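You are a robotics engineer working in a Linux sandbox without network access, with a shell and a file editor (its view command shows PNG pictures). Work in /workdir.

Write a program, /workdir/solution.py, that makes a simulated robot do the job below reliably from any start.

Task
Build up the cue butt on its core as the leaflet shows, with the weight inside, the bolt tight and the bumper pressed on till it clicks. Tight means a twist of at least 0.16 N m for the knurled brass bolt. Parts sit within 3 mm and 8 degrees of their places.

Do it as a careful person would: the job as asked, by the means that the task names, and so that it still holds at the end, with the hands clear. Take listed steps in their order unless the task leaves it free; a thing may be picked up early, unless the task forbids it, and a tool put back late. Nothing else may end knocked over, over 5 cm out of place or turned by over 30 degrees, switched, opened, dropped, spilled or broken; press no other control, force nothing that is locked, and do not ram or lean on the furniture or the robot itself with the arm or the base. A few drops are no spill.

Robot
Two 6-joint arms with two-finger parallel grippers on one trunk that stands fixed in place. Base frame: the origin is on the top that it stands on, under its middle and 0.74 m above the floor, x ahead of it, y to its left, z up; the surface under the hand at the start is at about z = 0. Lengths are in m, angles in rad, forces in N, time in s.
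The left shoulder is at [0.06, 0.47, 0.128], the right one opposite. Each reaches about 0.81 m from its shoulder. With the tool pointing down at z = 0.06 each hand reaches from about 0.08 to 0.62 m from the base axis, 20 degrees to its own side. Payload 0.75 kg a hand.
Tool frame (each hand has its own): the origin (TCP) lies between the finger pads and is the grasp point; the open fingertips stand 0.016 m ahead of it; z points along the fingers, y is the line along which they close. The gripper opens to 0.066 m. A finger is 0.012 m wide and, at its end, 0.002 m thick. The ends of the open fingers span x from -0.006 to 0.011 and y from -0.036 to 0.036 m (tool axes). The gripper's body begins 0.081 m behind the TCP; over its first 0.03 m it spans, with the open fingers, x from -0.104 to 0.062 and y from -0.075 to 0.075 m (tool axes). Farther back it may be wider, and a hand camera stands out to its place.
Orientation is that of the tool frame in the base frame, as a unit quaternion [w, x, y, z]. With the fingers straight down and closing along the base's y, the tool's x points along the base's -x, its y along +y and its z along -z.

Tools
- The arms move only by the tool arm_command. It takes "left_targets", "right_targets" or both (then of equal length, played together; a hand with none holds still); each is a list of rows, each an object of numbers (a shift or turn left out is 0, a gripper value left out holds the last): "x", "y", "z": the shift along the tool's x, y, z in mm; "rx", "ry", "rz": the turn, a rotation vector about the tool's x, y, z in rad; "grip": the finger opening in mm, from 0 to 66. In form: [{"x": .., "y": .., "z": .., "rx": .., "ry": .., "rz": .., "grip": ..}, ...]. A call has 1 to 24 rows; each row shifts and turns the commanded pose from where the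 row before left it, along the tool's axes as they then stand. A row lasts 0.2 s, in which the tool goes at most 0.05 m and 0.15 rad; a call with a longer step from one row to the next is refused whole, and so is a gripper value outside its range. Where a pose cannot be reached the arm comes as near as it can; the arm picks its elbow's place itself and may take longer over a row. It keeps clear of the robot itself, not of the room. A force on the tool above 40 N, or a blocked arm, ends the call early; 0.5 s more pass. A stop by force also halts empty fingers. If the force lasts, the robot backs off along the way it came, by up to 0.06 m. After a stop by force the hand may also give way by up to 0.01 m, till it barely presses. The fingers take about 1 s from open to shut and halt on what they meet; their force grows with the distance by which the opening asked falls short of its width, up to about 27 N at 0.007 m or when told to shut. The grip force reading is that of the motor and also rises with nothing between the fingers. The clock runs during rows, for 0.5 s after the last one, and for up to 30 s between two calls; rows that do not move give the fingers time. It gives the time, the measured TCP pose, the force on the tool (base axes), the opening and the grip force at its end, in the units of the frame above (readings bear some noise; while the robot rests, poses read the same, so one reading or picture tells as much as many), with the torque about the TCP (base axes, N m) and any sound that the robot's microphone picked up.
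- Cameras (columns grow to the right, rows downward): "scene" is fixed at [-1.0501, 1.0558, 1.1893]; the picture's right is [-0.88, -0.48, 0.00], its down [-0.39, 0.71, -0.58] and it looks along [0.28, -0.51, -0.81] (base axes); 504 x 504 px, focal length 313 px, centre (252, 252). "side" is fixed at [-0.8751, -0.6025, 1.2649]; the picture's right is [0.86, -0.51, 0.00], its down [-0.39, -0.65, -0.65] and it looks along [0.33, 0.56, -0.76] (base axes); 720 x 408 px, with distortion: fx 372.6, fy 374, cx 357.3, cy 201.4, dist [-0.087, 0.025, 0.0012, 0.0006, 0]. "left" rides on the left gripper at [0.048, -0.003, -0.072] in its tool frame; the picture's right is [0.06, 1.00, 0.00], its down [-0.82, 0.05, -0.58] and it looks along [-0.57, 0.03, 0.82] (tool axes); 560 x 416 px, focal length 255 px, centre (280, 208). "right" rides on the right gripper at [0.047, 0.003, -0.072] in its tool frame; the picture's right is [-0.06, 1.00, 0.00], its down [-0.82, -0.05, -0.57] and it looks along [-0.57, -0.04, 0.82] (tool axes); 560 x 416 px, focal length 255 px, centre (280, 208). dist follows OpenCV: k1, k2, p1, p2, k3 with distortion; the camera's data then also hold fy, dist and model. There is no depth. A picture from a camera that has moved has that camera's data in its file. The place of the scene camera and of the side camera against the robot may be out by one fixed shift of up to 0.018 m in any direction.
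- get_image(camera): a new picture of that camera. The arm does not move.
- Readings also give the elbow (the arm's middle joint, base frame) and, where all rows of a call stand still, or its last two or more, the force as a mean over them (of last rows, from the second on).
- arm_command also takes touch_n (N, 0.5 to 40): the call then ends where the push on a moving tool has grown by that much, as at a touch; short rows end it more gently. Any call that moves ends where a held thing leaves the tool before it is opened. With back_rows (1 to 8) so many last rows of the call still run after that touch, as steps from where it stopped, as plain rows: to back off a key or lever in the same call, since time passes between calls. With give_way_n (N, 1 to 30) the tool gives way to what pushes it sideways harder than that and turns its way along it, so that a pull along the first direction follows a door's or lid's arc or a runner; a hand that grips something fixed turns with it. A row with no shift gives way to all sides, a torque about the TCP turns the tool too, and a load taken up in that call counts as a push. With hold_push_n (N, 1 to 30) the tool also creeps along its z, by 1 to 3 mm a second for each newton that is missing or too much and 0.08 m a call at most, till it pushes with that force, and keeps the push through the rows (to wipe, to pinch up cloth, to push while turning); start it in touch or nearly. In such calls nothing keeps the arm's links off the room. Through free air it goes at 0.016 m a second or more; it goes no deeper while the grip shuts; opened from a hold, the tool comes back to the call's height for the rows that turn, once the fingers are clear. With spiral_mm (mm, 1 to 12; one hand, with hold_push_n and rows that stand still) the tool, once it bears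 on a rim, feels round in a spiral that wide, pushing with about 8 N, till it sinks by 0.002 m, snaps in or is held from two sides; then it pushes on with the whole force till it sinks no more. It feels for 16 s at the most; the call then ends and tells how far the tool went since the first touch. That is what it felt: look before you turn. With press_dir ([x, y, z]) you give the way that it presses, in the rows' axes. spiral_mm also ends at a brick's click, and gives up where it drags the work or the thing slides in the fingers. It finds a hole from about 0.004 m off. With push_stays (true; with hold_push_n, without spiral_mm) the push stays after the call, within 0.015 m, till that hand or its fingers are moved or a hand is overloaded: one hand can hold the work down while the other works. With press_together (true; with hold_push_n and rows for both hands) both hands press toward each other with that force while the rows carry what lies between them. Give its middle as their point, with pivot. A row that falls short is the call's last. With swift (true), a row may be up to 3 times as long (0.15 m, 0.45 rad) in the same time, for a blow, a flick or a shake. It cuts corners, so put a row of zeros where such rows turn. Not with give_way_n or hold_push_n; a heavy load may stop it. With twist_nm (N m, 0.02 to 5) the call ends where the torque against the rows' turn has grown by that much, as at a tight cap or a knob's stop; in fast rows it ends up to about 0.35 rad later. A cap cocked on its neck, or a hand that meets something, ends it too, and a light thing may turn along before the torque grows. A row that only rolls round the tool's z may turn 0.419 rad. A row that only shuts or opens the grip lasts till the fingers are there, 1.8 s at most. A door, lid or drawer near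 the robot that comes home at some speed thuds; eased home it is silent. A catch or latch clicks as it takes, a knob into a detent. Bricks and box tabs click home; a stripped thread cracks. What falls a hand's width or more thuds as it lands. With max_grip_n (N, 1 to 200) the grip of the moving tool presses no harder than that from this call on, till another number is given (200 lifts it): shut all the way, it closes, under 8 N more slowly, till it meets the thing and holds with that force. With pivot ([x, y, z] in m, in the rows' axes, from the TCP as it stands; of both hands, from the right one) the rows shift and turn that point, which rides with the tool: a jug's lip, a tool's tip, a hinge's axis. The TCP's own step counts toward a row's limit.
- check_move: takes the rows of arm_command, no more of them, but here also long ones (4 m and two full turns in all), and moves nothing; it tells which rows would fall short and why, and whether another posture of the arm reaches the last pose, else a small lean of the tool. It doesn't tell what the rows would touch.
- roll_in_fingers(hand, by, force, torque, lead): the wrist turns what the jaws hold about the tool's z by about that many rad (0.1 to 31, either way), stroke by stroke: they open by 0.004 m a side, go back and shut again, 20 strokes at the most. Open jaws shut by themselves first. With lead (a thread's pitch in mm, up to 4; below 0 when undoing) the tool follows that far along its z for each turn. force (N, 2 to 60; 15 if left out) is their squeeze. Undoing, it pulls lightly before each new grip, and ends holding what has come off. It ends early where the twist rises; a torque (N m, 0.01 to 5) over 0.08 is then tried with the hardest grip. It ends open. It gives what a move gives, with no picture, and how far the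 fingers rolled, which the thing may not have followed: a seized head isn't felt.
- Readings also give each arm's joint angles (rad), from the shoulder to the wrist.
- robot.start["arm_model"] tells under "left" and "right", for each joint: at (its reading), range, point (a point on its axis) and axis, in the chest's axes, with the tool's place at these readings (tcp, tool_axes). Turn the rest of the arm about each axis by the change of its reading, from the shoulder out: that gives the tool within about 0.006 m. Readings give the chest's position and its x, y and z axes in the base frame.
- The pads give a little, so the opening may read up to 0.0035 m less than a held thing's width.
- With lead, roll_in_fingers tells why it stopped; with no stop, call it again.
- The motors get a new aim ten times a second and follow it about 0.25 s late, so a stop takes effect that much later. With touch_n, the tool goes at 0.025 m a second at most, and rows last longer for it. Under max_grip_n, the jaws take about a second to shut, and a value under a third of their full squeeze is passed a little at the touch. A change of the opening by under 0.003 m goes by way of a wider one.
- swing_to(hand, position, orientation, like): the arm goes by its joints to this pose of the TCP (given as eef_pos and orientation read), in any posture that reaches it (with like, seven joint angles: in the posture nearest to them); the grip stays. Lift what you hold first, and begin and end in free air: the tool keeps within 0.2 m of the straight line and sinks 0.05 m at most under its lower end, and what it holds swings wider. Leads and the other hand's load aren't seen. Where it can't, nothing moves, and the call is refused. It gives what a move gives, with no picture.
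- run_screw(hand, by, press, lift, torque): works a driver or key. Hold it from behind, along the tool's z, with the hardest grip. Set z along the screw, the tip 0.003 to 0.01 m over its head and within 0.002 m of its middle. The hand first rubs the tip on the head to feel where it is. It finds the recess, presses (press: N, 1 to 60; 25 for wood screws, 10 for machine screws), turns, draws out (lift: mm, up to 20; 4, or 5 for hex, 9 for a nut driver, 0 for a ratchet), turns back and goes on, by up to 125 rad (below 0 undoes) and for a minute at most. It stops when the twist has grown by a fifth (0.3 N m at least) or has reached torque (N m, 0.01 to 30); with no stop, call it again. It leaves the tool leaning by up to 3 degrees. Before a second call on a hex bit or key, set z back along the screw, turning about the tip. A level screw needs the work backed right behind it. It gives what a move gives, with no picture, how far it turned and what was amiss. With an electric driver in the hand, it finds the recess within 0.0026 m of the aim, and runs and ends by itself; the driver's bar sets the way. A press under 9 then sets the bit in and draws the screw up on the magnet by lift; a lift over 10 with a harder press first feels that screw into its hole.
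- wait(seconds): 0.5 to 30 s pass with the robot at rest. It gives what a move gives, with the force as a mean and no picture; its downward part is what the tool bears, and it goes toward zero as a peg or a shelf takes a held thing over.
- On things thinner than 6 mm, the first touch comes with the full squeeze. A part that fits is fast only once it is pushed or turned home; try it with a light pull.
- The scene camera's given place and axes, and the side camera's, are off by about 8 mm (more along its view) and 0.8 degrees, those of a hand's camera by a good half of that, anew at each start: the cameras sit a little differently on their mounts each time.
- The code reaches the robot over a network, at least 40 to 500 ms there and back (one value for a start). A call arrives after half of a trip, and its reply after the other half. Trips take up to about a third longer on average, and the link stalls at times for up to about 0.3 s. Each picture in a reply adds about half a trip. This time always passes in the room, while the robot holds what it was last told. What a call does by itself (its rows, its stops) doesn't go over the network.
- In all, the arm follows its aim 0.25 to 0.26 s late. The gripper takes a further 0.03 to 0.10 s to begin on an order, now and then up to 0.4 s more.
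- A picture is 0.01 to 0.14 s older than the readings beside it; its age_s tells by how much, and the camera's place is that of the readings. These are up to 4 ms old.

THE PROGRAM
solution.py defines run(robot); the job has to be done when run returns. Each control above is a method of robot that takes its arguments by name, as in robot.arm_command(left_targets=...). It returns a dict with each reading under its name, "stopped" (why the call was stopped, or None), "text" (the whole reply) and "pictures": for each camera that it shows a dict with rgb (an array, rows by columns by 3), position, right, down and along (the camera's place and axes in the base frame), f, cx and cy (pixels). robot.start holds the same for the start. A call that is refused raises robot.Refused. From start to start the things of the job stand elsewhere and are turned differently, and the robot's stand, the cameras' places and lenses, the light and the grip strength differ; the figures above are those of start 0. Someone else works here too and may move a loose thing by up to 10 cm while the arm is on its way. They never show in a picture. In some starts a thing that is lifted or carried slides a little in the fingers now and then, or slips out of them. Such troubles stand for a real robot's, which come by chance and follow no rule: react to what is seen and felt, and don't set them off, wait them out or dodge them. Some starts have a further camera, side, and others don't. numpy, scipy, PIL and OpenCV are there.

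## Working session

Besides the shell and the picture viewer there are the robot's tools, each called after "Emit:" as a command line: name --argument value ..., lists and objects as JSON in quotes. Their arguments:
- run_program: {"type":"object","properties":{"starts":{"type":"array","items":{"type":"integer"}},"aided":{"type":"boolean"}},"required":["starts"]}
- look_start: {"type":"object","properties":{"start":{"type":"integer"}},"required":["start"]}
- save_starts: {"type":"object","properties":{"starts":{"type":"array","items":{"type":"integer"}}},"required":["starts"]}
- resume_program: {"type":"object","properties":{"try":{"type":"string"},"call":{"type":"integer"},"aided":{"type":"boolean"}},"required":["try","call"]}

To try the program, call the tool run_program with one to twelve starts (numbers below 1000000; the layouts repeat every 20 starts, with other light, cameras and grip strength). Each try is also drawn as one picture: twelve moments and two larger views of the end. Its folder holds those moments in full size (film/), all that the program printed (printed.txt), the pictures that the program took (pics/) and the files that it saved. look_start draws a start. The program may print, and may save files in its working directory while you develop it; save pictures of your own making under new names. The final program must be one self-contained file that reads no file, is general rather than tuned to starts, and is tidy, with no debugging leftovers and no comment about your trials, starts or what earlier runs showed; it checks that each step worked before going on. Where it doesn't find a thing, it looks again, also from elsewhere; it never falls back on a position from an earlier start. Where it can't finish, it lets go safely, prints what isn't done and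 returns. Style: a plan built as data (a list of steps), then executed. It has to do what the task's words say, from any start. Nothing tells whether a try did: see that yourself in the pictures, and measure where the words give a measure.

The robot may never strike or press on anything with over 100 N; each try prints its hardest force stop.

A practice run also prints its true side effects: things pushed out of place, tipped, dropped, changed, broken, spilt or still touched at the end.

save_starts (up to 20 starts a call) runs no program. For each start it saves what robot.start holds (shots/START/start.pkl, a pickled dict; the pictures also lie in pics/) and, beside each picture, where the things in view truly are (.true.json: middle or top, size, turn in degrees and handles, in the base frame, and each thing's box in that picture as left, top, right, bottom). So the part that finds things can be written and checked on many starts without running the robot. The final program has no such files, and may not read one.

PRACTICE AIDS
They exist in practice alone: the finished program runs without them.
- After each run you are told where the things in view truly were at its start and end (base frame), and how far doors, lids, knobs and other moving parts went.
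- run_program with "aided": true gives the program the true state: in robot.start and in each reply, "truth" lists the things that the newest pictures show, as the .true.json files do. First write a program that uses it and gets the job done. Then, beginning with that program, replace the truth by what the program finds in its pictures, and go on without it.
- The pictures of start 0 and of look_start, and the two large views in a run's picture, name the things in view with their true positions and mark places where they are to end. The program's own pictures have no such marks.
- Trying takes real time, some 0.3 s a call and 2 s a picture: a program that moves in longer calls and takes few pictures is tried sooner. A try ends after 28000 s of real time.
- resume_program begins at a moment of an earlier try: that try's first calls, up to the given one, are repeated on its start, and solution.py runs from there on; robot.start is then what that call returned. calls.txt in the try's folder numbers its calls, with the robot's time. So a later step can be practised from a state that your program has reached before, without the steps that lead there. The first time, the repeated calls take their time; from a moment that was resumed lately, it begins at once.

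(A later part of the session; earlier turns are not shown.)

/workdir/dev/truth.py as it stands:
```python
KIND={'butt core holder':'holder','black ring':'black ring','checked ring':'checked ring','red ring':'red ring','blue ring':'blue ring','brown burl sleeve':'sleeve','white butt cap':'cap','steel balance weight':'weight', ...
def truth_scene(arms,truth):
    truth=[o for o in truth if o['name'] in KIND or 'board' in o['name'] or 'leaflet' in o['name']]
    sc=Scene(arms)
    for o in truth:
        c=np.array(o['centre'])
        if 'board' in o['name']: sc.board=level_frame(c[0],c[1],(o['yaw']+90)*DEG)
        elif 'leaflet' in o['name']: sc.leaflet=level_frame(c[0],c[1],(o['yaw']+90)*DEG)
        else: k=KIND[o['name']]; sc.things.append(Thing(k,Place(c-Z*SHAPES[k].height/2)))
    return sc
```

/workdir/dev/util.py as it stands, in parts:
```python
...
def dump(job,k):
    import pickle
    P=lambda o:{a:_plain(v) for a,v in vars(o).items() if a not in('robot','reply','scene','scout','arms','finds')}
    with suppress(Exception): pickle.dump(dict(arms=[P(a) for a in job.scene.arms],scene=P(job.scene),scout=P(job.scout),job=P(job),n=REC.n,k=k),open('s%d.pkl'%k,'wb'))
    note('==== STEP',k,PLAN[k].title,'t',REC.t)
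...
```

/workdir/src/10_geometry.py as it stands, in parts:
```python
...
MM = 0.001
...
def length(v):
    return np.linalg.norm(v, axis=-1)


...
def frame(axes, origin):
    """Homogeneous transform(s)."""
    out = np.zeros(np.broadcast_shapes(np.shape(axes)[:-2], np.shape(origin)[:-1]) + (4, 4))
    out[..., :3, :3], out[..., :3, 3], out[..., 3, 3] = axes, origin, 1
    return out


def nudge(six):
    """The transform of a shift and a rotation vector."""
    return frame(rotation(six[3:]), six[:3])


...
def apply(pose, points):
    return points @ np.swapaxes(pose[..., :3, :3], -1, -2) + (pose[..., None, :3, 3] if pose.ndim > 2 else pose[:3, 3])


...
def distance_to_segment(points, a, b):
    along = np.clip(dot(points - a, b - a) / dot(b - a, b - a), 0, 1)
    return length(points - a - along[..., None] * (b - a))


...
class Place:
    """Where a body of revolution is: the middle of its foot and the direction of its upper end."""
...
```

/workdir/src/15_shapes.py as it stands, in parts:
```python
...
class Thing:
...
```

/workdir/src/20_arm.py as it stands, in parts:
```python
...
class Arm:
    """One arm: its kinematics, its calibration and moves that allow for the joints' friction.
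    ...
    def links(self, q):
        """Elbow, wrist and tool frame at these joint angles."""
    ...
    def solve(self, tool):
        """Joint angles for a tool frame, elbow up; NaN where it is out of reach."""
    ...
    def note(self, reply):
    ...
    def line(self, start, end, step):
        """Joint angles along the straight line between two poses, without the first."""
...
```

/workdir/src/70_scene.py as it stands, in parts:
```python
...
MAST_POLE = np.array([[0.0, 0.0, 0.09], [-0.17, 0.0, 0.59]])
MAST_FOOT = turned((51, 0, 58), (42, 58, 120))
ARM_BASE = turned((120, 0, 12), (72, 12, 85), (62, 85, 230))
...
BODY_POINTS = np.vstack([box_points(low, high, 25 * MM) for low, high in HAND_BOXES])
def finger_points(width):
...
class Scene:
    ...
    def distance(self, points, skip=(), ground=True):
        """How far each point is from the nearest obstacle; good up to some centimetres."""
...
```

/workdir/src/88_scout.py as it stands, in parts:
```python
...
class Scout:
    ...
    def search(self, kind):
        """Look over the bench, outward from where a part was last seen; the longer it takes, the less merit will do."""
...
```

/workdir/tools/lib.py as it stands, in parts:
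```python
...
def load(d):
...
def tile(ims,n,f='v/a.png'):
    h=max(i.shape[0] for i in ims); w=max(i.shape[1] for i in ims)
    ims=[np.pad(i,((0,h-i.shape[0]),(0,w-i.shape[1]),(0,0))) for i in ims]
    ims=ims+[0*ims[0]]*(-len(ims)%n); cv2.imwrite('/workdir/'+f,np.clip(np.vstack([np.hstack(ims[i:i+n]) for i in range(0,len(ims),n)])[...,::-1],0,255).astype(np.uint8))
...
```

```bash
cd /workdir; python - <<'EOF'
import pickle,re,glob,numpy as np
L=pickle.load(open('runs/024_start26/log.pkl','rb'))
for e in L[1:]:
    t=e['res'].get('text','')
    if 'as far as' in t: print(e['n'],t[t.index('left hand out'):][:330].split('\n')[0])
for d in sorted(glob.glob('runs/024_*')):
    L=pickle.load(open(d+'/log.pkl','rb')); N=open(d+'/notes.txt').read()
    m=re.search(r'(\d+) ==== STEP 12',N); m2=re.search(r'(\d+) ==== STEP 13',N)
    if not m: continue
    ys=[]
    for e in L[1:]:
        if int(m[1])<=e['n']<=int(m2[1]):
            T={o['name']:o for o in e['res'].get('truth',[])}
            if 'knurled brass bolt' in T and 'butt core holder' in T: ys.append(T['knurled brass bolt']['yaw']-T['butt core holder']['yaw'])
    g=re.findall(r'turned .*\] [\d.]+ ([\d.]+) \[',N)
    print(d,ys[0],ys[-1],(ys[0]-ys[-1])%360,np.mean(list(map(float,g))).round(1))
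EOF
grep -c "as far as" /dev/null; python - <<'EOF'
import pickle,glob
for d in sorted(glob.glob('/workdir/runs/02[034]_*')):
    L=pickle.load(open(d+'/log.pkl','rb'))
    for e in L[1:]:
        t=e['res'].get('text','')
        if 'as far as' in t and '024_start26' not in d: print(d[-11:],e['n'],t[t.index(' hand out')-5:][:200].split('\n')[0])
EOF
```

```text
195 left hand out of reach, approached as far as the arm can: row 1 (row 1: the arm would meet the robot's body; short by 0.004 m and 0.0 rad)
205 left hand out of reach, approached as far as the arm can: row 1 (row 1: the arm would meet the robot's body; short by 0.005 m and 0.0 rad)
214 left hand out of reach, approached as far as the arm can: row 1 (row 1: the arm would meet the robot's body; short by 0.007 m and 0.0 rad)
224 left hand out of reach, approached as far as the arm can: row 1 (row 1: the arm would meet the robot's body; short by 0.005 m and 0.0 rad)
233 left hand out of reach, approached as far as the arm can: row 1 (row 1: the arm would meet the robot's body; short by 0.007 m and 0.0 rad)
235 left hand out of reach, approached as far as the arm can: row 2 (row 2: the arm would meet the robot's body; short by 0.005 m and 0.0 rad)
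242 left hand out of reach, approached as far as the arm can: row 1 (row 1: the arm would meet the robot's body; short by 0.006 m and 0.0 rad)
244 left hand out of reach, approached as far as the arm can: row 2 (row 2: the arm would meet the robot's body; short by 0.009 m and 0.0 rad)
251 left hand out of reach, approached as far as the arm can: row 1 (row 1: the arm would meet the robot's body; short by 0.006 m and 0.0 rad)
260 left hand out of reach, approached as far as the arm can: row 1 (row 1: the arm would meet the robot's body; short by 0.007 m and 0.0 rad)
262 left hand out of reach, approached as far as the arm can: row 3 (row 3: the arm would meet the robot's body; short by 0.004 m and 0.0 rad)
runs/024_start20 88.0 49.0 39.0 29.5
runs/024_start25 68.0 25.0 43.0 29.7
runs/024_start29 131.0 94.0 37.0 29.8
runs/024_start30 -13.0 -24.0 11.0 29.5
runs/024_start31 -28.0 -52.0 24.0 22.5
runs/024_start32 19.0 -11.0 30.0 26.8
runs/024_start33 65.0 41.0 24.0 29.7
runs/024_start34 -78.0 258.0 24.0 26.0
runs/024_start35 203.0 177.0 26.0 26.0
runs/024_start36 49.0 23.0 26.0 19.7
runs/024_start42 57.0 32.0 25.0 25.8
0
020_start13 395 right hand out of reach, approached as far as the arm can: row 7 (row 7: the arm would meet the robot's body; short by 0.005 m and 0.122 rad)
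020_start13 397 right hand out of reach, approached as far as the arm can: row 2 (row 2: the arm would meet the robot's body; short by 0.005 m and 0.122 rad)
020_start13 399 right hand out of reach, approached as far as the arm can: row 2 (row 2: the arm would meet the robot's body; short by 0.005 m and 0.105 rad)
020_start13 678 
020_start13 761 
020_start13 965 
020_start13 983 
020_start13 987 
020_start13 1936 right hand out of reach, approached as far as the arm can: row 1 (row 1: the arm would meet the robot's body; short by 0.004 m and 0.0 rad)
020_start19 388 
020_start19 595 
020_start19 726 right hand out of reach, approached as far as the arm can: row 8 (row 8: the arm would meet the robot's body; short by 0.002 m and 0.052 rad)
020_start19 730 right hand out of reach, approached as far as the arm can: row 1 (row 1: the arm would meet the robot's body; short by 0.004 m and 0.017 rad)
020_start19 734 right hand out of reach, approached as far as the arm can: row 3 (row 3: the arm would meet the robot's body; short by 0.005 m and 0.105 rad)
020_start19 736 right hand out of reach, approached as far as the arm can: row 1 (row 1: the arm would meet the robot's body; short by 0.004 m and 0.07 rad)
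020_start19 755 
020_start19 759 
020_start19 921 
020_start19 1085 
020_start19 1098 right hand out of reach, approached as far as the arm can: row 22 (row 22: the arm would meet the robot's body; short by 0.004 m and 0.0 rad)
020_start19 1102 right hand out of reach, approached as far as the arm can: row 7 (row 7: the arm would meet the robot's body; short by 0.003 m and 0.07 rad)
020_start19 1536 
020_start19 1540 
020_start19 1573 
020_start19 1849 
020_start19 1984 
/020_start7 122 
/020_start7 156 
/020_start7 206 
/020_start7 294 
/020_start7 296 
/020_start7 298 
/020_start7 302 
/020_start7 331 
/020_start7 337 
/020_start7 378 
/020_start7 382 
/020_start7 386 
/020_start7 392 
/020_start7 394 
/020_start7 398 
/020_start7 447 
/020_start7 451 
/020_start7 457 
/020_start7 459 
/020_start7 788 
/020_start7 868 
/020_start7 872 
/020_start7 876 
/020_start7 880 
/020_start7 882 
/020_start7 948 
/020_start7 952 
/020_start7 956 
/020_start7 965 
/020_start7 976 
/020_start7 978 
/020_start7 982 
/020_start7 986 
/020_start7 1034 
/020_start7 1038 
/020_start7 1042 
/020_start7 1046 
/020_start7 1101 
/020_start7 1105 
024_start30 92 
```

```bash
cd /workdir; python - <<'EOF'
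import pickle,re,glob,numpy as np
def trace(d,a=0,b=1e9):
    L=pickle.load(open(d+'/log.pkl','rb')); out=[]
    for e in L[1:]:
        T={o['name']:o for o in e['res'].get('truth',[])}
        if a<=e['n']<=b and 'knurled brass bolt' in T and 'butt core holder' in T and T['knurled brass bolt']['centre'][2]>.16:
            v=(int(T['knurled brass bolt']['yaw']-T['butt core holder']['yaw'])%360,round(T['knurled brass bolt']['centre'][2]*1e3))
            if not out or out[-1][1:]!=v: out.append((e['n'],*v))
    return ' '.join('%d:%d/%d'%o for o in out)
for d in ['runs/020_start4','runs/022_start4','runs/024_start30','runs/024_start25','runs/024_start36','runs/024_start33']: print(d,trace(d)[:900])
L=pickle.load(open('runs/024_start30/log.pkl','rb')); t=[e for e in L if e.get('n')==92][0]['res']['text']; i=t.index('as far as'); print(t[i-60:i+250])
L=pickle.load(open('runs/020_start7/log.pkl','rb'))
for n in (122,294,788):
    t=[e for e in L if e.get('n')==n][0]['res']['text']; i=t.index('as far as'); print(t[i-50:i+150].replace('\n','|'))
print([o for o in L[500]['res']['truth'] if 'bolt' in o['name']])
EOF
```

```text
runs/020_start4 400:191/211 401:100/202 403:100/206 405:100/202 406:100/194 407:100/193 408:100/194 409:100/195 410:100/194 411:100/193 413:100/195 414:100/194 416:100/193 417:100/195 418:100/194 420:99/194 421:100/192 422:99/195 423:100/195 425:100/194 427:99/184 446:58/184 447:17/184 448:336/184 449:295/184 450:256/184 451:215/183 452:174/183 459:133/182 460:92/182 461:51/182 462:10/182 463:329/182 464:287/182 465:246/181 476:205/181 477:163/181 478:123/182 479:83/181 480:44/181 481:3/180 482:323/180 489:307/180 490:291/180 491:275/180 492:258/180 493:243/180 494:227/180 495:210/180 496:194/180 497:178/180 498:162/179 499:146/179 500:130/179 501:114/179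 502:98/179 503:82/179 504:66/179 505:50/179 506:34/179 519:18/179 520:2/179 521:346/179 522:330/179 523:315/179 524:299/179 525:283/180 526:269/179 527:254/179 528:239/179 529:224/179 530:208/178 531:192/178 532:175/178 533:159/178 534:143/178 535:127/
runs/022_start4 433:99/184 446:102/184 448:263/183 449:173/183 450:172/183 465:335/182 466:244/181 467:243/181 468:244/181 480:243/181 481:44/181 482:314/180 495:116/179 496:25/179 513:186/178 514:96/178 530:258/177 531:168/177 532:167/177 539:168/177 543:169/177 544:331/176 545:241/175 559:240/175 561:45/175 562:314/174 564:314/175 590:314/174 591:316/174 592:294/174 594:284/175
runs/024_start30 403:339/199 404:348/197 406:348/201 408:347/201 409:348/190 410:347/194 411:347/191 412:347/192 414:347/184 429:348/184 431:51/182 442:51/183 443:51/182 444:112/181 458:174/180 469:237/179 478:238/179 480:303/178 481:302/178 487:303/178 490:304/178 492:10/176 493:9/176 502:10/176 504:74/175 515:341/175 527:336/175 528:335/175 537:336/175 539:335/175 540:336/175
runs/024_start25 349:40/206 350:68/200 352:68/204 354:68/200 355:69/190 356:68/192 358:68/184 370:69/184 372:132/183 383:195/181 384:194/181 394:256/180 404:258/180 406:321/179 416:322/179 417:27/178 418:26/178 427:27/178 429:94/176 440:161/175 451:29/175 452:30/175 465:26/175 490:25/175
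runs/024_start36 406:300/230 429:49/208 430:49/200 432:49/206 434:49/200 435:49/190 436:49/193 439:49/186 441:49/184 455:113/182 467:178/181 468:177/181 469:178/181 480:241/180 492:304/179 506:7/178 507:6/178 517:7/178 519:70/176 528:72/176 530:136/175 537:137/175 542:27/175 543:28/175 555:24/175 584:23/175
runs/024_start33 360:67/210 362:67/207 364:67/201 365:65/193 369:65/184 385:126/183 395:127/183 396:126/183 397:188/181 408:189/181 410:253/180 421:254/180 423:319/179 437:26/178 438:25/178 447:26/178 448:90/176 461:154/175 462:153/175 473:45/175 485:41/175
[0.0495, 0.4795, 0.4349]
left hand out of reach, approached as far as the arm can: row 20 (row 20: the arm would meet the robot's body; short by 0.005 m and 0.0 rad)
right_eef_pos: [0.2668, -0.4738, 0.3187]
right_orientation: [-0.015, -0.015, 1.0, -0.011]
right_ft_force: [1.3, 0.0, 0.8]
right_torque: [-0.01, 
0.433, 0.4293]|left hand out of reach, approached as far as the arm can: row 5 (row 5: the arm would meet the robot's body; short by 0.005 m and 0.105 rad)|right_eef_pos: [0.2751, -0.4626, 0.3169]|rig
.4582, 0.4356]|left hand out of reach, approached as far as the arm can: row 6 (row 6: the arm would meet the robot's body; short by 0.003 m and 0.0 rad)|right_eef_pos: [0.275, -0.4623, 0.3169]|right_
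.4772, 0.4349]|left hand out of reach, approached as far as the arm can: row 22 (row 22: the arm would meet the robot's body; short by 0.004 m and 0.0 rad)|right_eef_pos: [0.2759, -0.4626, 0.3201]|rig
[{'name': 'knurled brass bolt', 'centre': [0.058, -0.125, 0.013], 'size': [0.024, 0.024, 0.026], 'yaw': -147.0, 'tilt': 0, 'foot_top_z': [0.0, 0.026]}]
```

```bash
cd /workdir; cat > tools/t62.py <<'EOF'
# self-collision stops: where the arm came to rest / what was asked, and my model's distances
from replay import *
import re
rows=[]; ok=[]
def parts(arm,q):
    el,wr,tool=arm.links(q); B=apply(tool,BODY_POINTS); F=apply(tool,finger_points(.05)); P=np.vstack([B,F])
    foot=arm.shoulder*[1,1,0]
    base=Thing('b',Place(foot),ARM_BASE); mast=Thing('m',Place(np.zeros(3)),MAST_FOOT)
    fore=el+np.linspace(0,1.1,9)[:,None]*(wr-el)
    d=dict(base=base.distance(P),mast=mast.distance(P),pole=distance_to_segment(P,*MAST_POLE)-.024,upper=distance_to_segment(P,arm.shoulder,el),fpole=distance_to_segment(fore,*MAST_POLE)-.024)
    loc=np.vstack([BODY_POINTS,finger_points(.05)])
    return {k:(v.min(),loc[v.argmin()] if k!='fpole' else 0*X, P[v.argmin()]-foot if k!='fpole' else 0*X) for k,v in d.items()}
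for d in sorted(glob.glob('/workdir/runs/0[12][0349]_*')):
    if not os.path.exists(d+'/log.pkl'): continue
    L=pickle.load(open(d+'/log.pkl','rb'))
    class R: start=L[0]['res']
    arms={s:Arm(R,s) for s in('left','right')}; aim={s:a.read_pose for s,a in arms.items()}
    for e in L[1:]:
        r=e['res']
        if e['kind']=='swing_to':
            w,*v=e['args']['orientation']; aim[e['args']['hand']]=frame(Rotation.from_quat([*v,w]).as_matrix(),e['args']['position'])
        if e['kind']=='arm_command':
            s='left' if 'left_targets' in e['args'] else 'right'; a=arms[s]; A=[]
            for row in e['args'][s+'_targets']:
                aim[s]=aim[s]@nudge(np.array([row.get(k,0) for k in 'x y z rx ry rz'.split()])*[MM,MM,MM,1,1,1]); A.append(aim[s])
            m=re.search(r'as far as the arm can: row (\d+) \(row \d+: ([^;)]*)',r['text'])
            if m:
                q=a.solve(A[int(m[1])-1]); 
                if np.all(np.isfinite(q)): rows.append((d[-11:],e['n'],s,m[2],q,parts(a,q),A[int(m[1])-1]))
            elif not r['stopped']:
                q=a.solve(np.array(A)); ok+= [(s,x,a) for x in q[::2] if np.all(np.isfinite(x))]
            a.note(r)
            if m or r['stopped']: aim[s]=a.read_pose
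seen=[]
for d,n,s,why,q,p,A in rows:
    if any(s==t and np.abs(q-x).max()<.15 for t,x in seen): continue
    seen.append((s,q)); k=min(p,key=lambda k:p[k][0]-(.04 if k=='upper' else .04 if k=='fpole' else 0))
    print(d,n,s[0],why[-18:],q,A[:3,3].round(2),*['%s %.0f'%(k,v[0]/MM) for k,v in p.items()],k,(p[k][1]/MM).round(),(p[k][2]/MM).round())
pickle.dump(([(s,q) for _,_,s,_,q,_,_ in rows],[(s,q) for s,q,_ in ok]),open('/tmp/selfc.pkl','wb')); print(len(ok))
EOF
cd tools; python t62.py
```

```text
Traceback (most recent call last):
  File "/workdir/tools/t62.py", line 17, in <module>
    arms={s:Arm(R,s) for s in('left','right')}; aim={s:a.read_pose for s,a in arms.items()}
            ~~~^^^^^
  File "/workdir/src/20_arm.py", line 27, in __init__
    self.given_mount = inverse(self.read_pose) @ camera_frame(robot.start["pictures"][side])
                                                              ~~~~~~~~~~~~~~~~~~~~~~~^^^^^^
KeyError: 'left'
```

```bash
cd /workdir/tools; sed -i "s/    class R: start=L\[0\]\['res'\]/    if 'left' not in L[0]['res'].get('pictures',{}): continue\n    class R: start=L[0]['res']/" t62.py; python t62.py
```

```text
019_start12 85 l t the robot's body [-1.57 -0.16  2.44 -0.43  1.53 -0.38] [-0.02  0.34  0.09] base 44 mast 152 pole 172 upper 104 fpole 205 base [ 36.  75. -75.] [  -2. -106.  169.]
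020_start13 395 r t the robot's body [ 0.1  -0.11  2.37 -0.21  1.59 -0.18] [ 0.19 -0.5   0.09] base 37 mast 418 pole 439 upper 116 fpole 481 base [ 8. 27. 16.] [109. -10.  85.]
020_start13 678 l t the robot's body [-0.91 -0.23  2.48 -0.41  1.55 -0.46] [0.07 0.33 0.1 ] base 26 mast 225 pole 246 upper 90 fpole 344 base [ 36.  75. -75.] [ 52. -71. 178.]
020_start13 761 l t the robot's body [-1.14 -0.18  2.45 -0.39  1.55 -0.44] [0.04 0.33 0.1 ] base 37 mast 191 pole 212 upper 99 fpole 286 base [ 8. 27. 16.] [ -19. -107.   91.]
020_start13 983 l t the robot's body [-1.52 -0.24  2.51 -0.48  1.49 -0.53] [-0.03  0.35  0.09] base 24 mast 183 pole 200 upper 88 fpole 232 base [ 36.  75. -75.] [-16. -84. 174.]
020_start13 1936 r t the robot's body [ 1.33 -0.2   2.49  0.48  1.46  0.55] [ 0.   -0.33  0.09] base 31 mast 173 pole 193 upper 93 fpole 253 base [ 36. -75. -75.] [  2.  93. 169.]
020_start19 388 l t the robot's body [-1.62 -0.12  2.37 -0.28  1.61 -0.29] [-0.    0.34  0.1 ] base 40 mast 134 pole 154 upper 115 fpole 183 base [ 8. 27. 16.] [ -42. -103.   94.]
020_start19 734 r t the robot's body [ 1.72 -0.12  2.38  0.27  1.56  0.35] [-0.01 -0.34  0.09] base 42 mast 134 pole 151 upper 119 fpole 179 base [  8. -27.  16.] [-52. 102.  87.]
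020_start19 1098 r t the robot's body [ 1.96 -0.21  2.46  0.56  1.45  0.68] [-0.09 -0.38  0.1 ] base 46 mast 179 pole 184 upper 108 fpole 214 base [ 36. -75. -75.] [-75.  77. 180.]
020_start19 1536 l t the robot's body [-2.07 -0.1   2.37 -0.53  1.5  -0.57] [-0.1   0.38  0.1 ] base 66 mast 181 pole 175 upper 123 fpole 201 base [ 36.  75. -75.] [-85. -96. 176.]
020_start19 1573 l t the robot's body [-1.89 -0.28  2.53 -0.68  1.39 -0.74] [-0.1   0.38  0.1 ] base 45 mast 191 pole 199 upper 110 fpole 228 base [ 36.  75. -95.] [-78. -74. 195.]
/020_start7 296 l t the robot's body [-1.96 -0.25  2.5  -0.61  1.48 -0.57] [-0.09  0.39  0.11] base 35 mast 190 pole 194 upper 100 fpole 223 base [ 36.  75. -75.] [-70. -68. 179.]
/020_start7 302 l t the robot's body [ 2.41 -0.15  2.4   0.5   1.51  0.65] [-0.11  0.5   0.1 ] base 55 mast 440 pole 464 upper 115 fpole 481 base [ 36. -75. -75.] [-104.   55.  184.]
/020_start7 331 l t the robot's body [-2.42 -0.23  2.49 -0.46  1.58 -0.4 ] [-0.08  0.47  0.11] base 23 mast 267 pole 257 upper 87 fpole 294 base [ 36.  75. -75.] [-68. -52. 178.]
/020_start7 337 l t the robot's body [ 1.97 -0.15  2.41  0.34  1.57  0.47] [-0.05  0.56  0.1 ] base 40 mast 490 pole 516 upper 107 fpole 485 base [  8. -27.  16.] [-87.  70.  93.]
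/020_start7 378 l t the robot's body [-2.24 -0.26  2.51 -0.68  1.43 -0.65] [-0.12  0.44  0.11] base 43 mast 244 pole 235 upper 108 fpole 263 base [ 36.  75. -75.] [-99. -36. 180.]
/020_start7 382 l t the robot's body [ 2.09 -0.26  2.5   0.62  1.43  0.79] [-0.11  0.53  0.1 ] base 46 mast 465 pole 489 upper 110 fpole 463 base [ 36. -75. -75.] [-94.  52. 186.]
/020_start7 392 l t the robot's body [ 2.27 -0.22  2.37  0.39  1.37 -2.07] [-0.11  0.56  0.1 ] base 73 mast 495 pole 492 upper 136 fpole 471 base [-36.  75. -75.] [-118.   66.  192.]
/020_start7 398 l t the robot's body [-2.4  -0.13  2.38 -0.6   1.5  -0.57] [-0.14  0.44  0.11] base 68 mast 252 pole 240 upper 126 fpole 274 base [ 36.  75. -75.] [-117.  -56.  181.]
/020_start7 457 l t the robot's body [-2.39 -0.14  2.29 -0.45  1.38  2.37] [-0.15  0.39  0.1 ] base 91 mast 266 pole 228 upper 150 fpole 260 base [-36. -75. -75.] [-132.  -78.  184.]
/020_start7 880 l t the robot's body [-2.4  -0.25  2.36 -0.44  1.42 -0.65] [-0.13  0.41  0.11] base 65 mast 233 pole 236 upper 130 fpole 274 base [ 36.  75. -75.] [-107.  -68.  189.]
/020_start7 882 l t the robot's body [-2.36 -0.29  2.36 -0.44  1.41 -0.4 ] [-0.12  0.41  0.12] base 67 mast 236 pole 233 upper 133 fpole 269 base [ 36.  75. -75.] [-97. -85. 182.]
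/020_start7 948 l t the robot's body [-2.22 -0.26  2.52 -0.5   1.56 -0.45] [-0.08  0.44  0.11] base 17 mast 236 pole 238 upper 82 fpole 260 base [ 36.  75. -75.] [-58. -54. 178.]
/020_start7 956 l t the robot's body [-2.32 -0.38  2.47 -0.4   1.46  2.54] [-0.09  0.43  0.11] base 26 mast 283 pole 256 upper 97 fpole 279 base [-36. -75. -75.] [-69. -54. 190.]
/020_start7 965 l t the robot's body [ 2.06 -0.2   2.44  0.37  1.53 -0.11] [-0.06  0.55  0.1 ] base 45 mast 479 pole 504 upper 107 fpole 474 base [ 64. -25. -68.] [-66.  84. 175.]
/020_start7 982 l t the robot's body [ 2.33 -0.02  2.24  0.46  1.57  0.61] [-0.13  0.54  0.1 ] base 95 mast 487 pole 511 upper 145 fpole 501 base [ 36. -75. -75.] [-121.  100.  188.]
/020_start7 1046 l t the robot's body [-2.25 -0.07  2.3  -0.6   1.49 -0.56] [-0.14  0.39  0.11] base 90 mast 206 pole 199 upper 144 fpole 225 base [ 36.  75. -75.] [-121.  -92.  179.]
024_start26 195 l t the robot's body [-1.33 -0.11  2.51  0.35  1.34 -2.73] [0.15 0.36 0.05] base 25 mast 209 pole 221 upper 98 fpole 246 base [ 8. 25. 16.] [ 72. -95.  37.]
107111
```

```bash
cd /workdir/tools; cat > t63.py <<'EOF'
from lib import *
bad,ok=pickle.load(open('/tmp/selfc.pkl','rb'))
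class R: start=pickle.load(open('/workdir/shots/0/start.pkl','rb'))
a=Arm(R,'left')
def loc(L):
    q=np.array([x for s,x in L]); T=a.links(q)[2]; p=T[:,:3,3]-a.shoulder*[1,1,0]; return q,T,p
qb,Tb,pb=loc(bad); qo,To,po=loc(ok)
im=np.full((620,1240,3),255,np.uint8)
def put(P,c,r):
    for p in P:
        if length(p[:2])<.29 and p[2]<.16:
            cv2.circle(im,(int(310+p[1]*-1000),int(310-p[0]*1000)),r,c,-1)
        if length(p[:2])<.3 and p[2]<.3: cv2.circle(im,(int(630+length(p[:2])*2000),int(610-p[2]*2000)),r,c if p[0]>-.03 else (c[0],c[1],255),-1)
put(po,(0,160,0),1); put(pb,(255,0,0),3); cv2.circle(im,(310,310),3,(0,0,0),-1)
for k in range(7): cv2.line(im,(630+k*100,0),(630+k*100,620),(200,200,200)); cv2.line(im,(630,610-k*100),(1240,610-k*100),(200,200,200))
tile([im],1)
EOF
python t63.py
```

```text
(no output)
```

View /workdir/v/a.png

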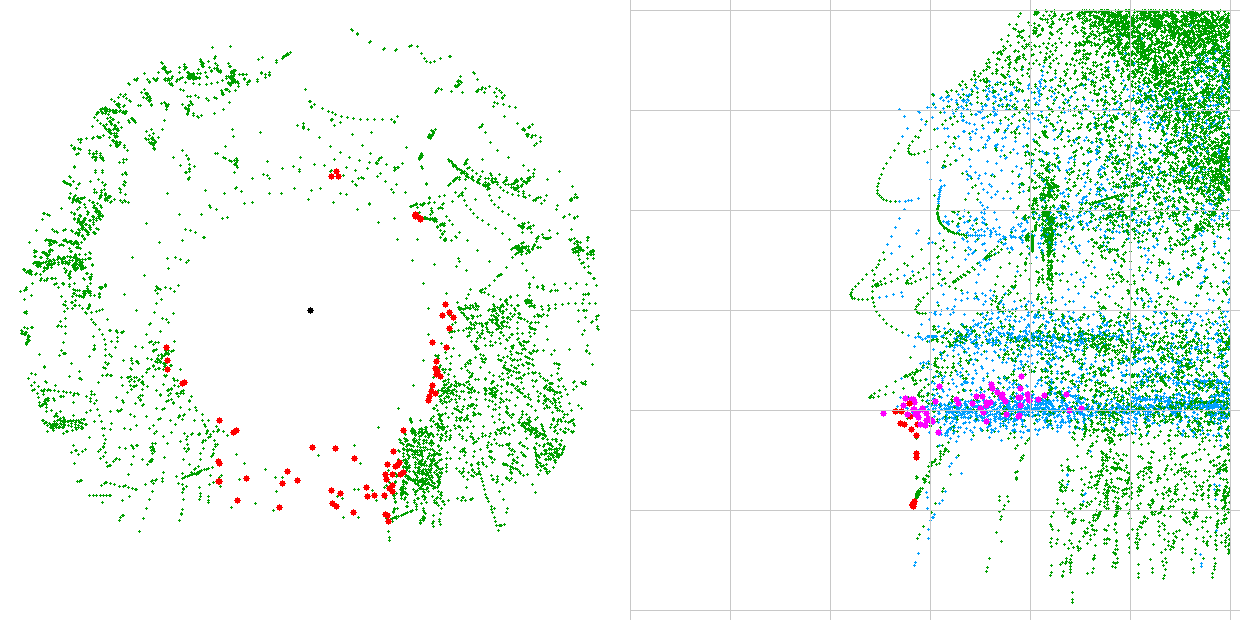

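```bash
cd /workdir/tools; sed -i "s/rows.append((d\[-11:\],e\['n'\],s,m\[2\],q,/rows.append((d[-11:],e['n'],s,m[2],np.r_[q,r[s+'_width']],/; s/ok+= \[(s,x,a)/ok+= [(s,np.r_[x,r[s+'_width']],a)/" t62.py; python t62.py | tail -1; cat > t64.py <<'EOF'
from lib import *
bad,ok=pickle.load(open('/tmp/selfc.pkl','rb'))
class R: start=pickle.load(open('/workdir/shots/0/start.pkl','rb'))
a=Arm(R,'left')
def pts(L):
    q=np.array([x for s,x in L]); T=a.links(q[:,:6])[2]; T[:,:3,3]-=a.shoulder*[1,1,0]
    k=(length(T[:,:2,3])<.27)&(T[:,2,3]<.17); T,w=T[k],q[k,6]
    return T,w
Tb,wb=pts(bad); To,wo=pts(ok); print(len(Tb),len(To))
for name,f in (('actual',lambda w:w),('open',lambda w:.066),('shut',lambda w:0.0)):
    Pb=np.array([apply(t,finger_points(f(w))) for t,w in zip(Tb,wb)]); Po=np.array([apply(t,finger_points(f(w))) for t,w in zip(To,wo)])
    fb,fo=Tb[:,0,3]>-.06,To[:,0,3]>-.06
    for H in (.07,.08,.09,.1,.11):
        r=lambda P:np.where(P[...,2]<H,length(P[...,:2]),.3).min(axis=1)
        print(name,H,'bad',np.sort(r(Pb[fb])/MM).round()[::-1][:14],'ok',np.sort(r(Po[fo])/MM).round()[:10])
Pb=np.array([apply(t,finger_points(w)) for t,w in zip(Tb,wb)]); print(np.c_[Tb[~fb,:3,3],Pb[~fb,:,2].min(axis=1),np.abs(Pb[~fb,:24,1]).min(axis=1)][::3]/MM//1)
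EOF
python t64.py
```

```text
107111
78 4555
actual 0.07 bad [300. 300. 300. 300. 300. 300. 300. 300. 300. 300. 300. 300. 300. 300.] ok [108. 108. 108. 108. 108. 108. 108. 108. 108. 108.]
actual 0.08 bad [300. 300. 300. 300. 300. 300. 300. 300. 300. 176. 117. 113. 111. 111.] ok [107. 107. 107. 107. 107. 107. 107. 107. 107. 107.]
actual 0.09 bad [114. 113. 111. 111. 109. 109. 108. 108. 108. 108. 108. 108. 108. 107.] ok [103. 106. 106. 106. 107. 107. 107. 107. 107. 107.]
actual 0.1 bad [113. 112. 109. 109. 108. 108. 108. 108. 107. 107. 107. 107. 107. 107.] ok [ 95.  96.  96.  99.  99. 100. 100. 100. 101. 101.]
actual 0.11 bad [113. 108. 108. 108. 108. 107. 107. 107. 107. 107. 107. 107. 107. 107.] ok [ 95.  96.  96.  97.  99.  99.  99. 100. 100. 100.]
open 0.07 bad [300. 300. 300. 300. 300. 300. 300. 300. 300. 300. 300. 300. 300. 300.] ok [104. 104. 104. 104. 104. 104. 104. 104. 104. 104.]
open 0.08 bad [300. 300. 300. 300. 300. 300. 300. 300. 300. 176. 117. 113. 111. 109.] ok [103. 103. 103. 103. 103. 103. 103. 103. 103. 103.]
open 0.09 bad [114. 113. 111. 111. 107. 106. 106. 106. 105. 105. 104. 104. 103. 103.] ok [103. 103. 103. 103. 103. 103. 103. 103. 103. 103.]
open 0.1 bad [112. 112. 108. 107. 106. 104. 104. 104. 104. 103. 102. 102. 101. 101.] ok [ 95.  96.  96.  99.  99. 100. 100. 100. 101. 101.]
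open 0.11 bad [112. 107. 107. 107. 106. 104. 104. 104. 103. 101. 101. 101. 100. 100.] ok [ 95.  96.  96.  97.  99.  99.  99. 100. 100. 100.]
shut 0.07 bad [300. 300. 300. 300. 300. 300. 300. 300. 300. 300. 300. 300. 300. 300.] ok [129. 129. 129. 129. 129. 130. 130. 130. 130. 130.]
shut 0.08 bad [300. 300. 300. 300. 300. 300. 300. 300. 300. 300. 149. 139. 135. 134.] ok [129. 129. 129. 129. 129. 130. 130. 130. 130. 130.]
shut 0.09 bad [300. 146. 142. 141. 137. 136. 134. 133. 132. 132. 130. 130. 129. 127.] ok [119. 119. 120. 121. 122. 125. 126. 128. 128. 128.]
shut 0.1 bad [144. 140. 140. 135. 133. 132. 131. 131. 130. 130. 128. 128. 127. 127.] ok [105. 105. 106. 107. 108. 111. 111. 115. 119. 119.]
shut 0.11 bad [140. 139. 138. 132. 132. 130. 130. 130. 128. 128. 127. 127. 126. 125.] ok [105. 105. 106. 107. 108. 111. 111. 115. 115. 119.]
[[ -84. -126.   94.   79.   92.]
 [ -62. -128.  100.   86.  100.]
 [ -76. -123.   98.   85.   89.]
 [-152.   91.   98.   84.   59.]
 [-157.  -86.  102.   87.   54.]
 [-121.  -94.  104.   90.   59.]
 [-155.  -78.  106.   90.   47.]
 [-138.   -3.  105.   90.    0.]
 [-169.   63.  103.   88.   31.]
 [-172.   91.   97.   73.   66.]
 [-198.   30.  104.   88.   13.]
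 [-176.  -83.  106.   91.   56.]
 [-187.  -58.  110.   93.   42.]
 [-121.   73.  105.   89.   48.]
 [-194.  -23.  102.   87.    5.]
 [-203.  -44.  107.   87.   32.]
 [-186.  -75.  107.   90.   55.]
 [-162.   22.  105.   89.    5.]]
```

```bash
cd /workdir; wc -l src/*.py; cat src/70_scene.py
```

```text
   141 src/10_geometry.py
   114 src/15_shapes.py
   198 src/20_arm.py
   126 src/30_view.py
   166 src/40_calibrate.py
   147 src/60_fit.py
   191 src/70_scene.py
   219 src/80_search.py
   165 src/85_grasp.py
   250 src/88_scout.py
   437 src/90_job.py
  2154 total


# ---------------------------------------------------------------------------- room and clearance

LEAFLET_HALF_DEPTH, LEAFLET_HALF_WIDTH, LEAFLET_HEIGHT = 0.0965, 0.21, 0.265
LEAFLET_FACE = unit(np.array([LEAFLET_HEIGHT, LEAFLET_HALF_DEPTH]))
MAST_POLE = np.array([[0.0, 0.0, 0.09], [-0.17, 0.0, 0.59]])
MAST_FOOT = turned((51, 0, 58), (42, 58, 120))
ARM_BASE = turned((120, 0, 12), (72, 12, 85), (62, 85, 230))
BASE_PLATE = turned((85, 0, 20))
PEDESTAL = turned((12.5, 0, 8), (7.5, 8, 11))
# What stands fast on the board: the rings' pedestals and two sockets.
BOARD_STANDS = [(x, y, PEDESTAL) for x, y, _ in RING_MIDDLES]
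BOARD_STANDS += [(-0.05, -0.24, turned((10, 0, 12), rims=[(6, 12)])), (0.07, -0.13, turned((10, 0, 12), rims=[(5, 12)]))]
WALL, BENCH_HALF_WIDTH = 0.36, 0.64  # beyond the middle of the board, and to either side of the robot
PARKED, CRUISE = np.array([0.28, 0.47, 0.315]), 0.21
# The hand's body as boxes in the tool's frame, each from its lowest to its highest corner.
HAND_BOXES = MM * np.array(
    [
        [[-36, -75, -115], [36, 75, -75]],
        [[-35, -35, -220], [35, 35, -115]],
        [[-106, -25, -135], [-36, 25, -81]],
        [[36, -25, -105], [64, 25, -68]],
    ]
)
# A finger's section: z, least and greatest x, thickness.
FINGER = MM * np.array([[-75, -33, 28, 40], [-9, -11.5, 13, 12.5], [16, -3, 8, 2]])


def box_points(low, high, spacing):
    counts = np.ceil((high - low) / spacing).astype(int)
    cells = np.indices(counts + 1).reshape(3, -1).T
    return low + (high - low) * cells[np.any((cells == 0) | (cells == counts), axis=1)] / counts


BODY_POINTS = np.vstack([box_points(low, high, 25 * MM) for low, high in HAND_BOXES])


def finger_points(width):
    points = []
    for z in MM * np.array([16, 10, 3, -5, -15, -28, -42, -58]):
        low, high, thickness = (np.interp(z, FINGER[:, 0], FINGER[:, k]) for k in (1, 2, 3))
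        xs = np.linspace(low, high, 3)
        points += [(x, side * (width / 2 + y), z) for x in xs for y in (0, thickness) for side in (1, -1)]
    return np.array(points)


def joint_rows(a, b):
    """Joint angles, one set a row, for going evenly from one posture to another."""
    count = int(max(np.abs(b - a).max() / 0.13, length((b - a)[:3]) / 0.085)) + 1
    return np.linspace(a, b, count + 1)[1:]


class Scene:
    """What is known of the bench, and how far a hand is from all that."""

    def __init__(self, arms):
        self.arms = arms
        self.board = self.leaflet = None  # their frames
        self.things, self.fixtures = [], []

    def furnish(self, board, leaflet):
        self.board, self.leaflet = board, leaflet
        self.fixtures = [Thing("mast", Place(np.zeros(3)), MAST_FOOT)]
        for foot in (arm.shoulder * [1, 1, 0] for arm in self.arms):
            self.fixtures += [Thing("base", Place(foot), ARM_BASE), Thing("base", Place(foot - 0.11 * X), BASE_PLATE)]
        self.fixtures += [Thing("stand", Place(apply(board, np.array([x, y, BOARD_TOP]))), s) for x, y, s in BOARD_STANDS]

    def find(self, kind):
        return [thing for thing in self.things if thing.kind == kind]

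    def others(self, thing):
        return [other for other in self.things if other is not thing]

    @property
    def holder(self):
        return self.find("holder")[0]

    def board_distance(self, points):
        return outside(np.abs((points - self.board[:3, 3]) @ self.board[:3, :2]) - BOARD_HALF)

    def ground(self, points):
        """The height of the table, the board, a ring's pedestal or the holder's foot under these points."""
        on_pedestal = length((points[..., None, :] - apply(self.board, RING_MIDDLES))[..., :2]).min(axis=-1) < 13 * MM
        height = np.where(on_pedestal, PEDESTAL_TOP, BOARD_TOP * (self.board_distance(points) < 0))
        for holder in self.find("holder"):
            radius, _, top = holder.shape.drums[0]
            height = np.where(length((points - holder.place.foot)[..., :2]) < radius, holder.place.foot[2] + top, height)
        return height

    def leaflet_distance(self, points):
        x, y, z = np.moveaxis(np.abs((points - self.leaflet[:3, 3]) @ self.leaflet[:3, :3]), -1, 0)
        face = (x - LEAFLET_HALF_DEPTH) * LEAFLET_FACE[0] + z * LEAFLET_FACE[1]
        return outside(np.stack([np.maximum(face, z - LEAFLET_HEIGHT), y - LEAFLET_HALF_WIDTH], axis=-1))

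    def distance(self, points, skip=(), ground=True):
        """How far each point is from the nearest obstacle; good up to some centimetres."""
        nearest = distance_to_segment(points, *MAST_POLE) - 24 * MM
        if self.leaflet is None:
            return np.minimum(nearest, points[..., 2] - LEAFLET_HEIGHT)
        beyond = np.stack([points[..., 2] - BOARD_TOP, self.board_distance(points)], axis=-1)
        floor = np.minimum(points[..., 2], outside(beyond))
        walls = np.minimum(self.board[0, 3] + WALL - points[..., 0], BENCH_HALF_WIDTH - np.abs(points[..., 1]))
        nearest = np.min([nearest, walls, self.leaflet_distance(points) - 2 * MM, np.where(ground, floor, np.inf)], axis=0)
        for thing in self.things + self.fixtures:
            reach = np.hypot(thing.shape.radius, thing.shape.height / 2) + 0.04
            near = np.all(np.abs(points - thing.middle) < reach, axis=-1)
            if thing not in skip and near.any():
                nearest[near] = np.minimum(nearest[near], thing.distance(points[near]))
        return nearest

    def clearance(self, arm, q, width=None, load=None, skip=(), low=False):
        """The least room about the arm at each of these joint angles.

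        The hand's body needs more room than the fingers do, and counts as that much nearer.  In low
        work the fingers may come right down to the ground.
        """
        elbow, wrist, tool = arm.links(q)
        pose = tool @ arm.slack
        fingers = finger_points(arm.width if width is None else width)
        if load is not None:
            fingers = np.vstack([fingers, load.skin()])
        forearm = elbow[:, None] + np.linspace(0, 1.1, 9)[:, None] * (wrist - elbow)[:, None]
        points = np.concatenate([apply(pose, np.vstack([fingers, BODY_POINTS])), forearm], axis=1)
        girth = np.repeat([0, 4 * MM, 42 * MM], [len(fingers), len(BODY_POINTS), 9])
        nearest = (self.distance(points, skip, (girth > 0) | (not low)) - girth).min(axis=1)
        for holder in self.find("holder"):
            core = apply(inverse(pose), holder.place.point(holder.shape.height - 15 * MM * np.arange(5)[:, None]))
            palm = outside(np.maximum(HAND_BOXES[:, 0] - core[..., None, :], core[..., None, :] - HAND_BOXES[:, 1]))
            nearest = np.minimum(nearest, palm.min(axis=(1, 2)) - 8 * MM)
        return nearest

    def route(self, arm, goal):
        """Joint angles, one set a row, along a free way to the goal."""
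        ends = np.array([arm.joints, goal])
        end_room, end_points = self.clearance(arm, ends, load=arm.load), arm.pose_at(ends)[:, :3, 3]

        def risk(a, b):
            """A cost for passing close to things on a leg; infinite where the arm may touch them."""
            q = np.linspace(a, b, 2 * len(joint_rows(a, b)) + 2)
            gone = length(arm.pose_at(q)[:, None, :3, 3] - end_points)
            least = np.minimum((end_room - 2.5 * MM + 0.05 * gone).min(axis=1), 7 * MM)
            wanted = np.minimum((end_room - 2 * MM + 0.15 * gone).min(axis=1), 25 * MM)
            room = self.clearance(arm, q, load=arm.load)
            return 200 * np.maximum(wanted - room, 0).max() if np.all(room >= least) else np.inf

        def exits(q):
            """Places higher up, straight or else to a side, each with the risk of getting there."""
            yield q, 0
            for height in (0.04, 0.09, 0.15, 0.22, 0.28):
                options = []
                for aside in [0 * X, *(0.045 * heading(np.arange(6) * np.pi / 3))]:
                    higher = arm.shifted_joints(q, height * Z + aside)
                    options.append((higher, risk(q, higher) + 5 * length(aside)))
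                    if options[0][1] < 0.2:
                        break
                yield min(options, key=lambda option: option[1])

        def effort(way):
            """Its length; a long way should also pass high over the bench, where things may have been moved."""
            cruise = min(0.04 + length((end_points[1] - end_points[0])[:2]), CRUISE)
            too_low = np.maximum(cruise - arm.pose_at(np.array(way[1:-1]))[:, 2, 3], 0)
            return length(np.diff(way, axis=0)[:, :5]).sum() + 20 * too_low.sum()

        high = [np.r_[q[0], -0.15, 1.35, 0, 1.8, q[5]] for q in ends]
        ways = []
        for (first, out), (last, back) in product(exits(ends[0]), exits(goal)):
            for via in ([], high[:1], high[1:], high):
                way = [ends[0], first, *via, last, goal]
                ways.append((out + back + effort(way), way))
        best, best_way = np.inf, None
        for cost, way in sorted(ways, key=lambda entry: entry[0]):
            for a, b in pairwise(way[1:-1]):
                cost += risk(a, b) if cost < best else 0
            if cost < best:
                best, best_way = cost, way
        if best_way is None:
            raise Setback(f"no free way for the {arm.side} arm")
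        return np.vstack([joint_rows(a, b) for a, b in pairwise(best_way) if np.any(a != b)] or [goal])

    def travel(self, arm, pose, **options):
        """Bring a hand to a pose, with the other one out of the way."""
        for other in self.arms:
            if other is not arm:
                self.park(other)
        arm.follow(self.route(arm, arm.joints_for(pose)), **options)

    def park(self, arm):
        pose = frame(downward(0), PARKED * [1, arm.sign, 1])
        if length((arm.pose - pose)[:3, 3]) > 0.03:
            arm.follow(self.route(arm, arm.joints_for(pose)))
```

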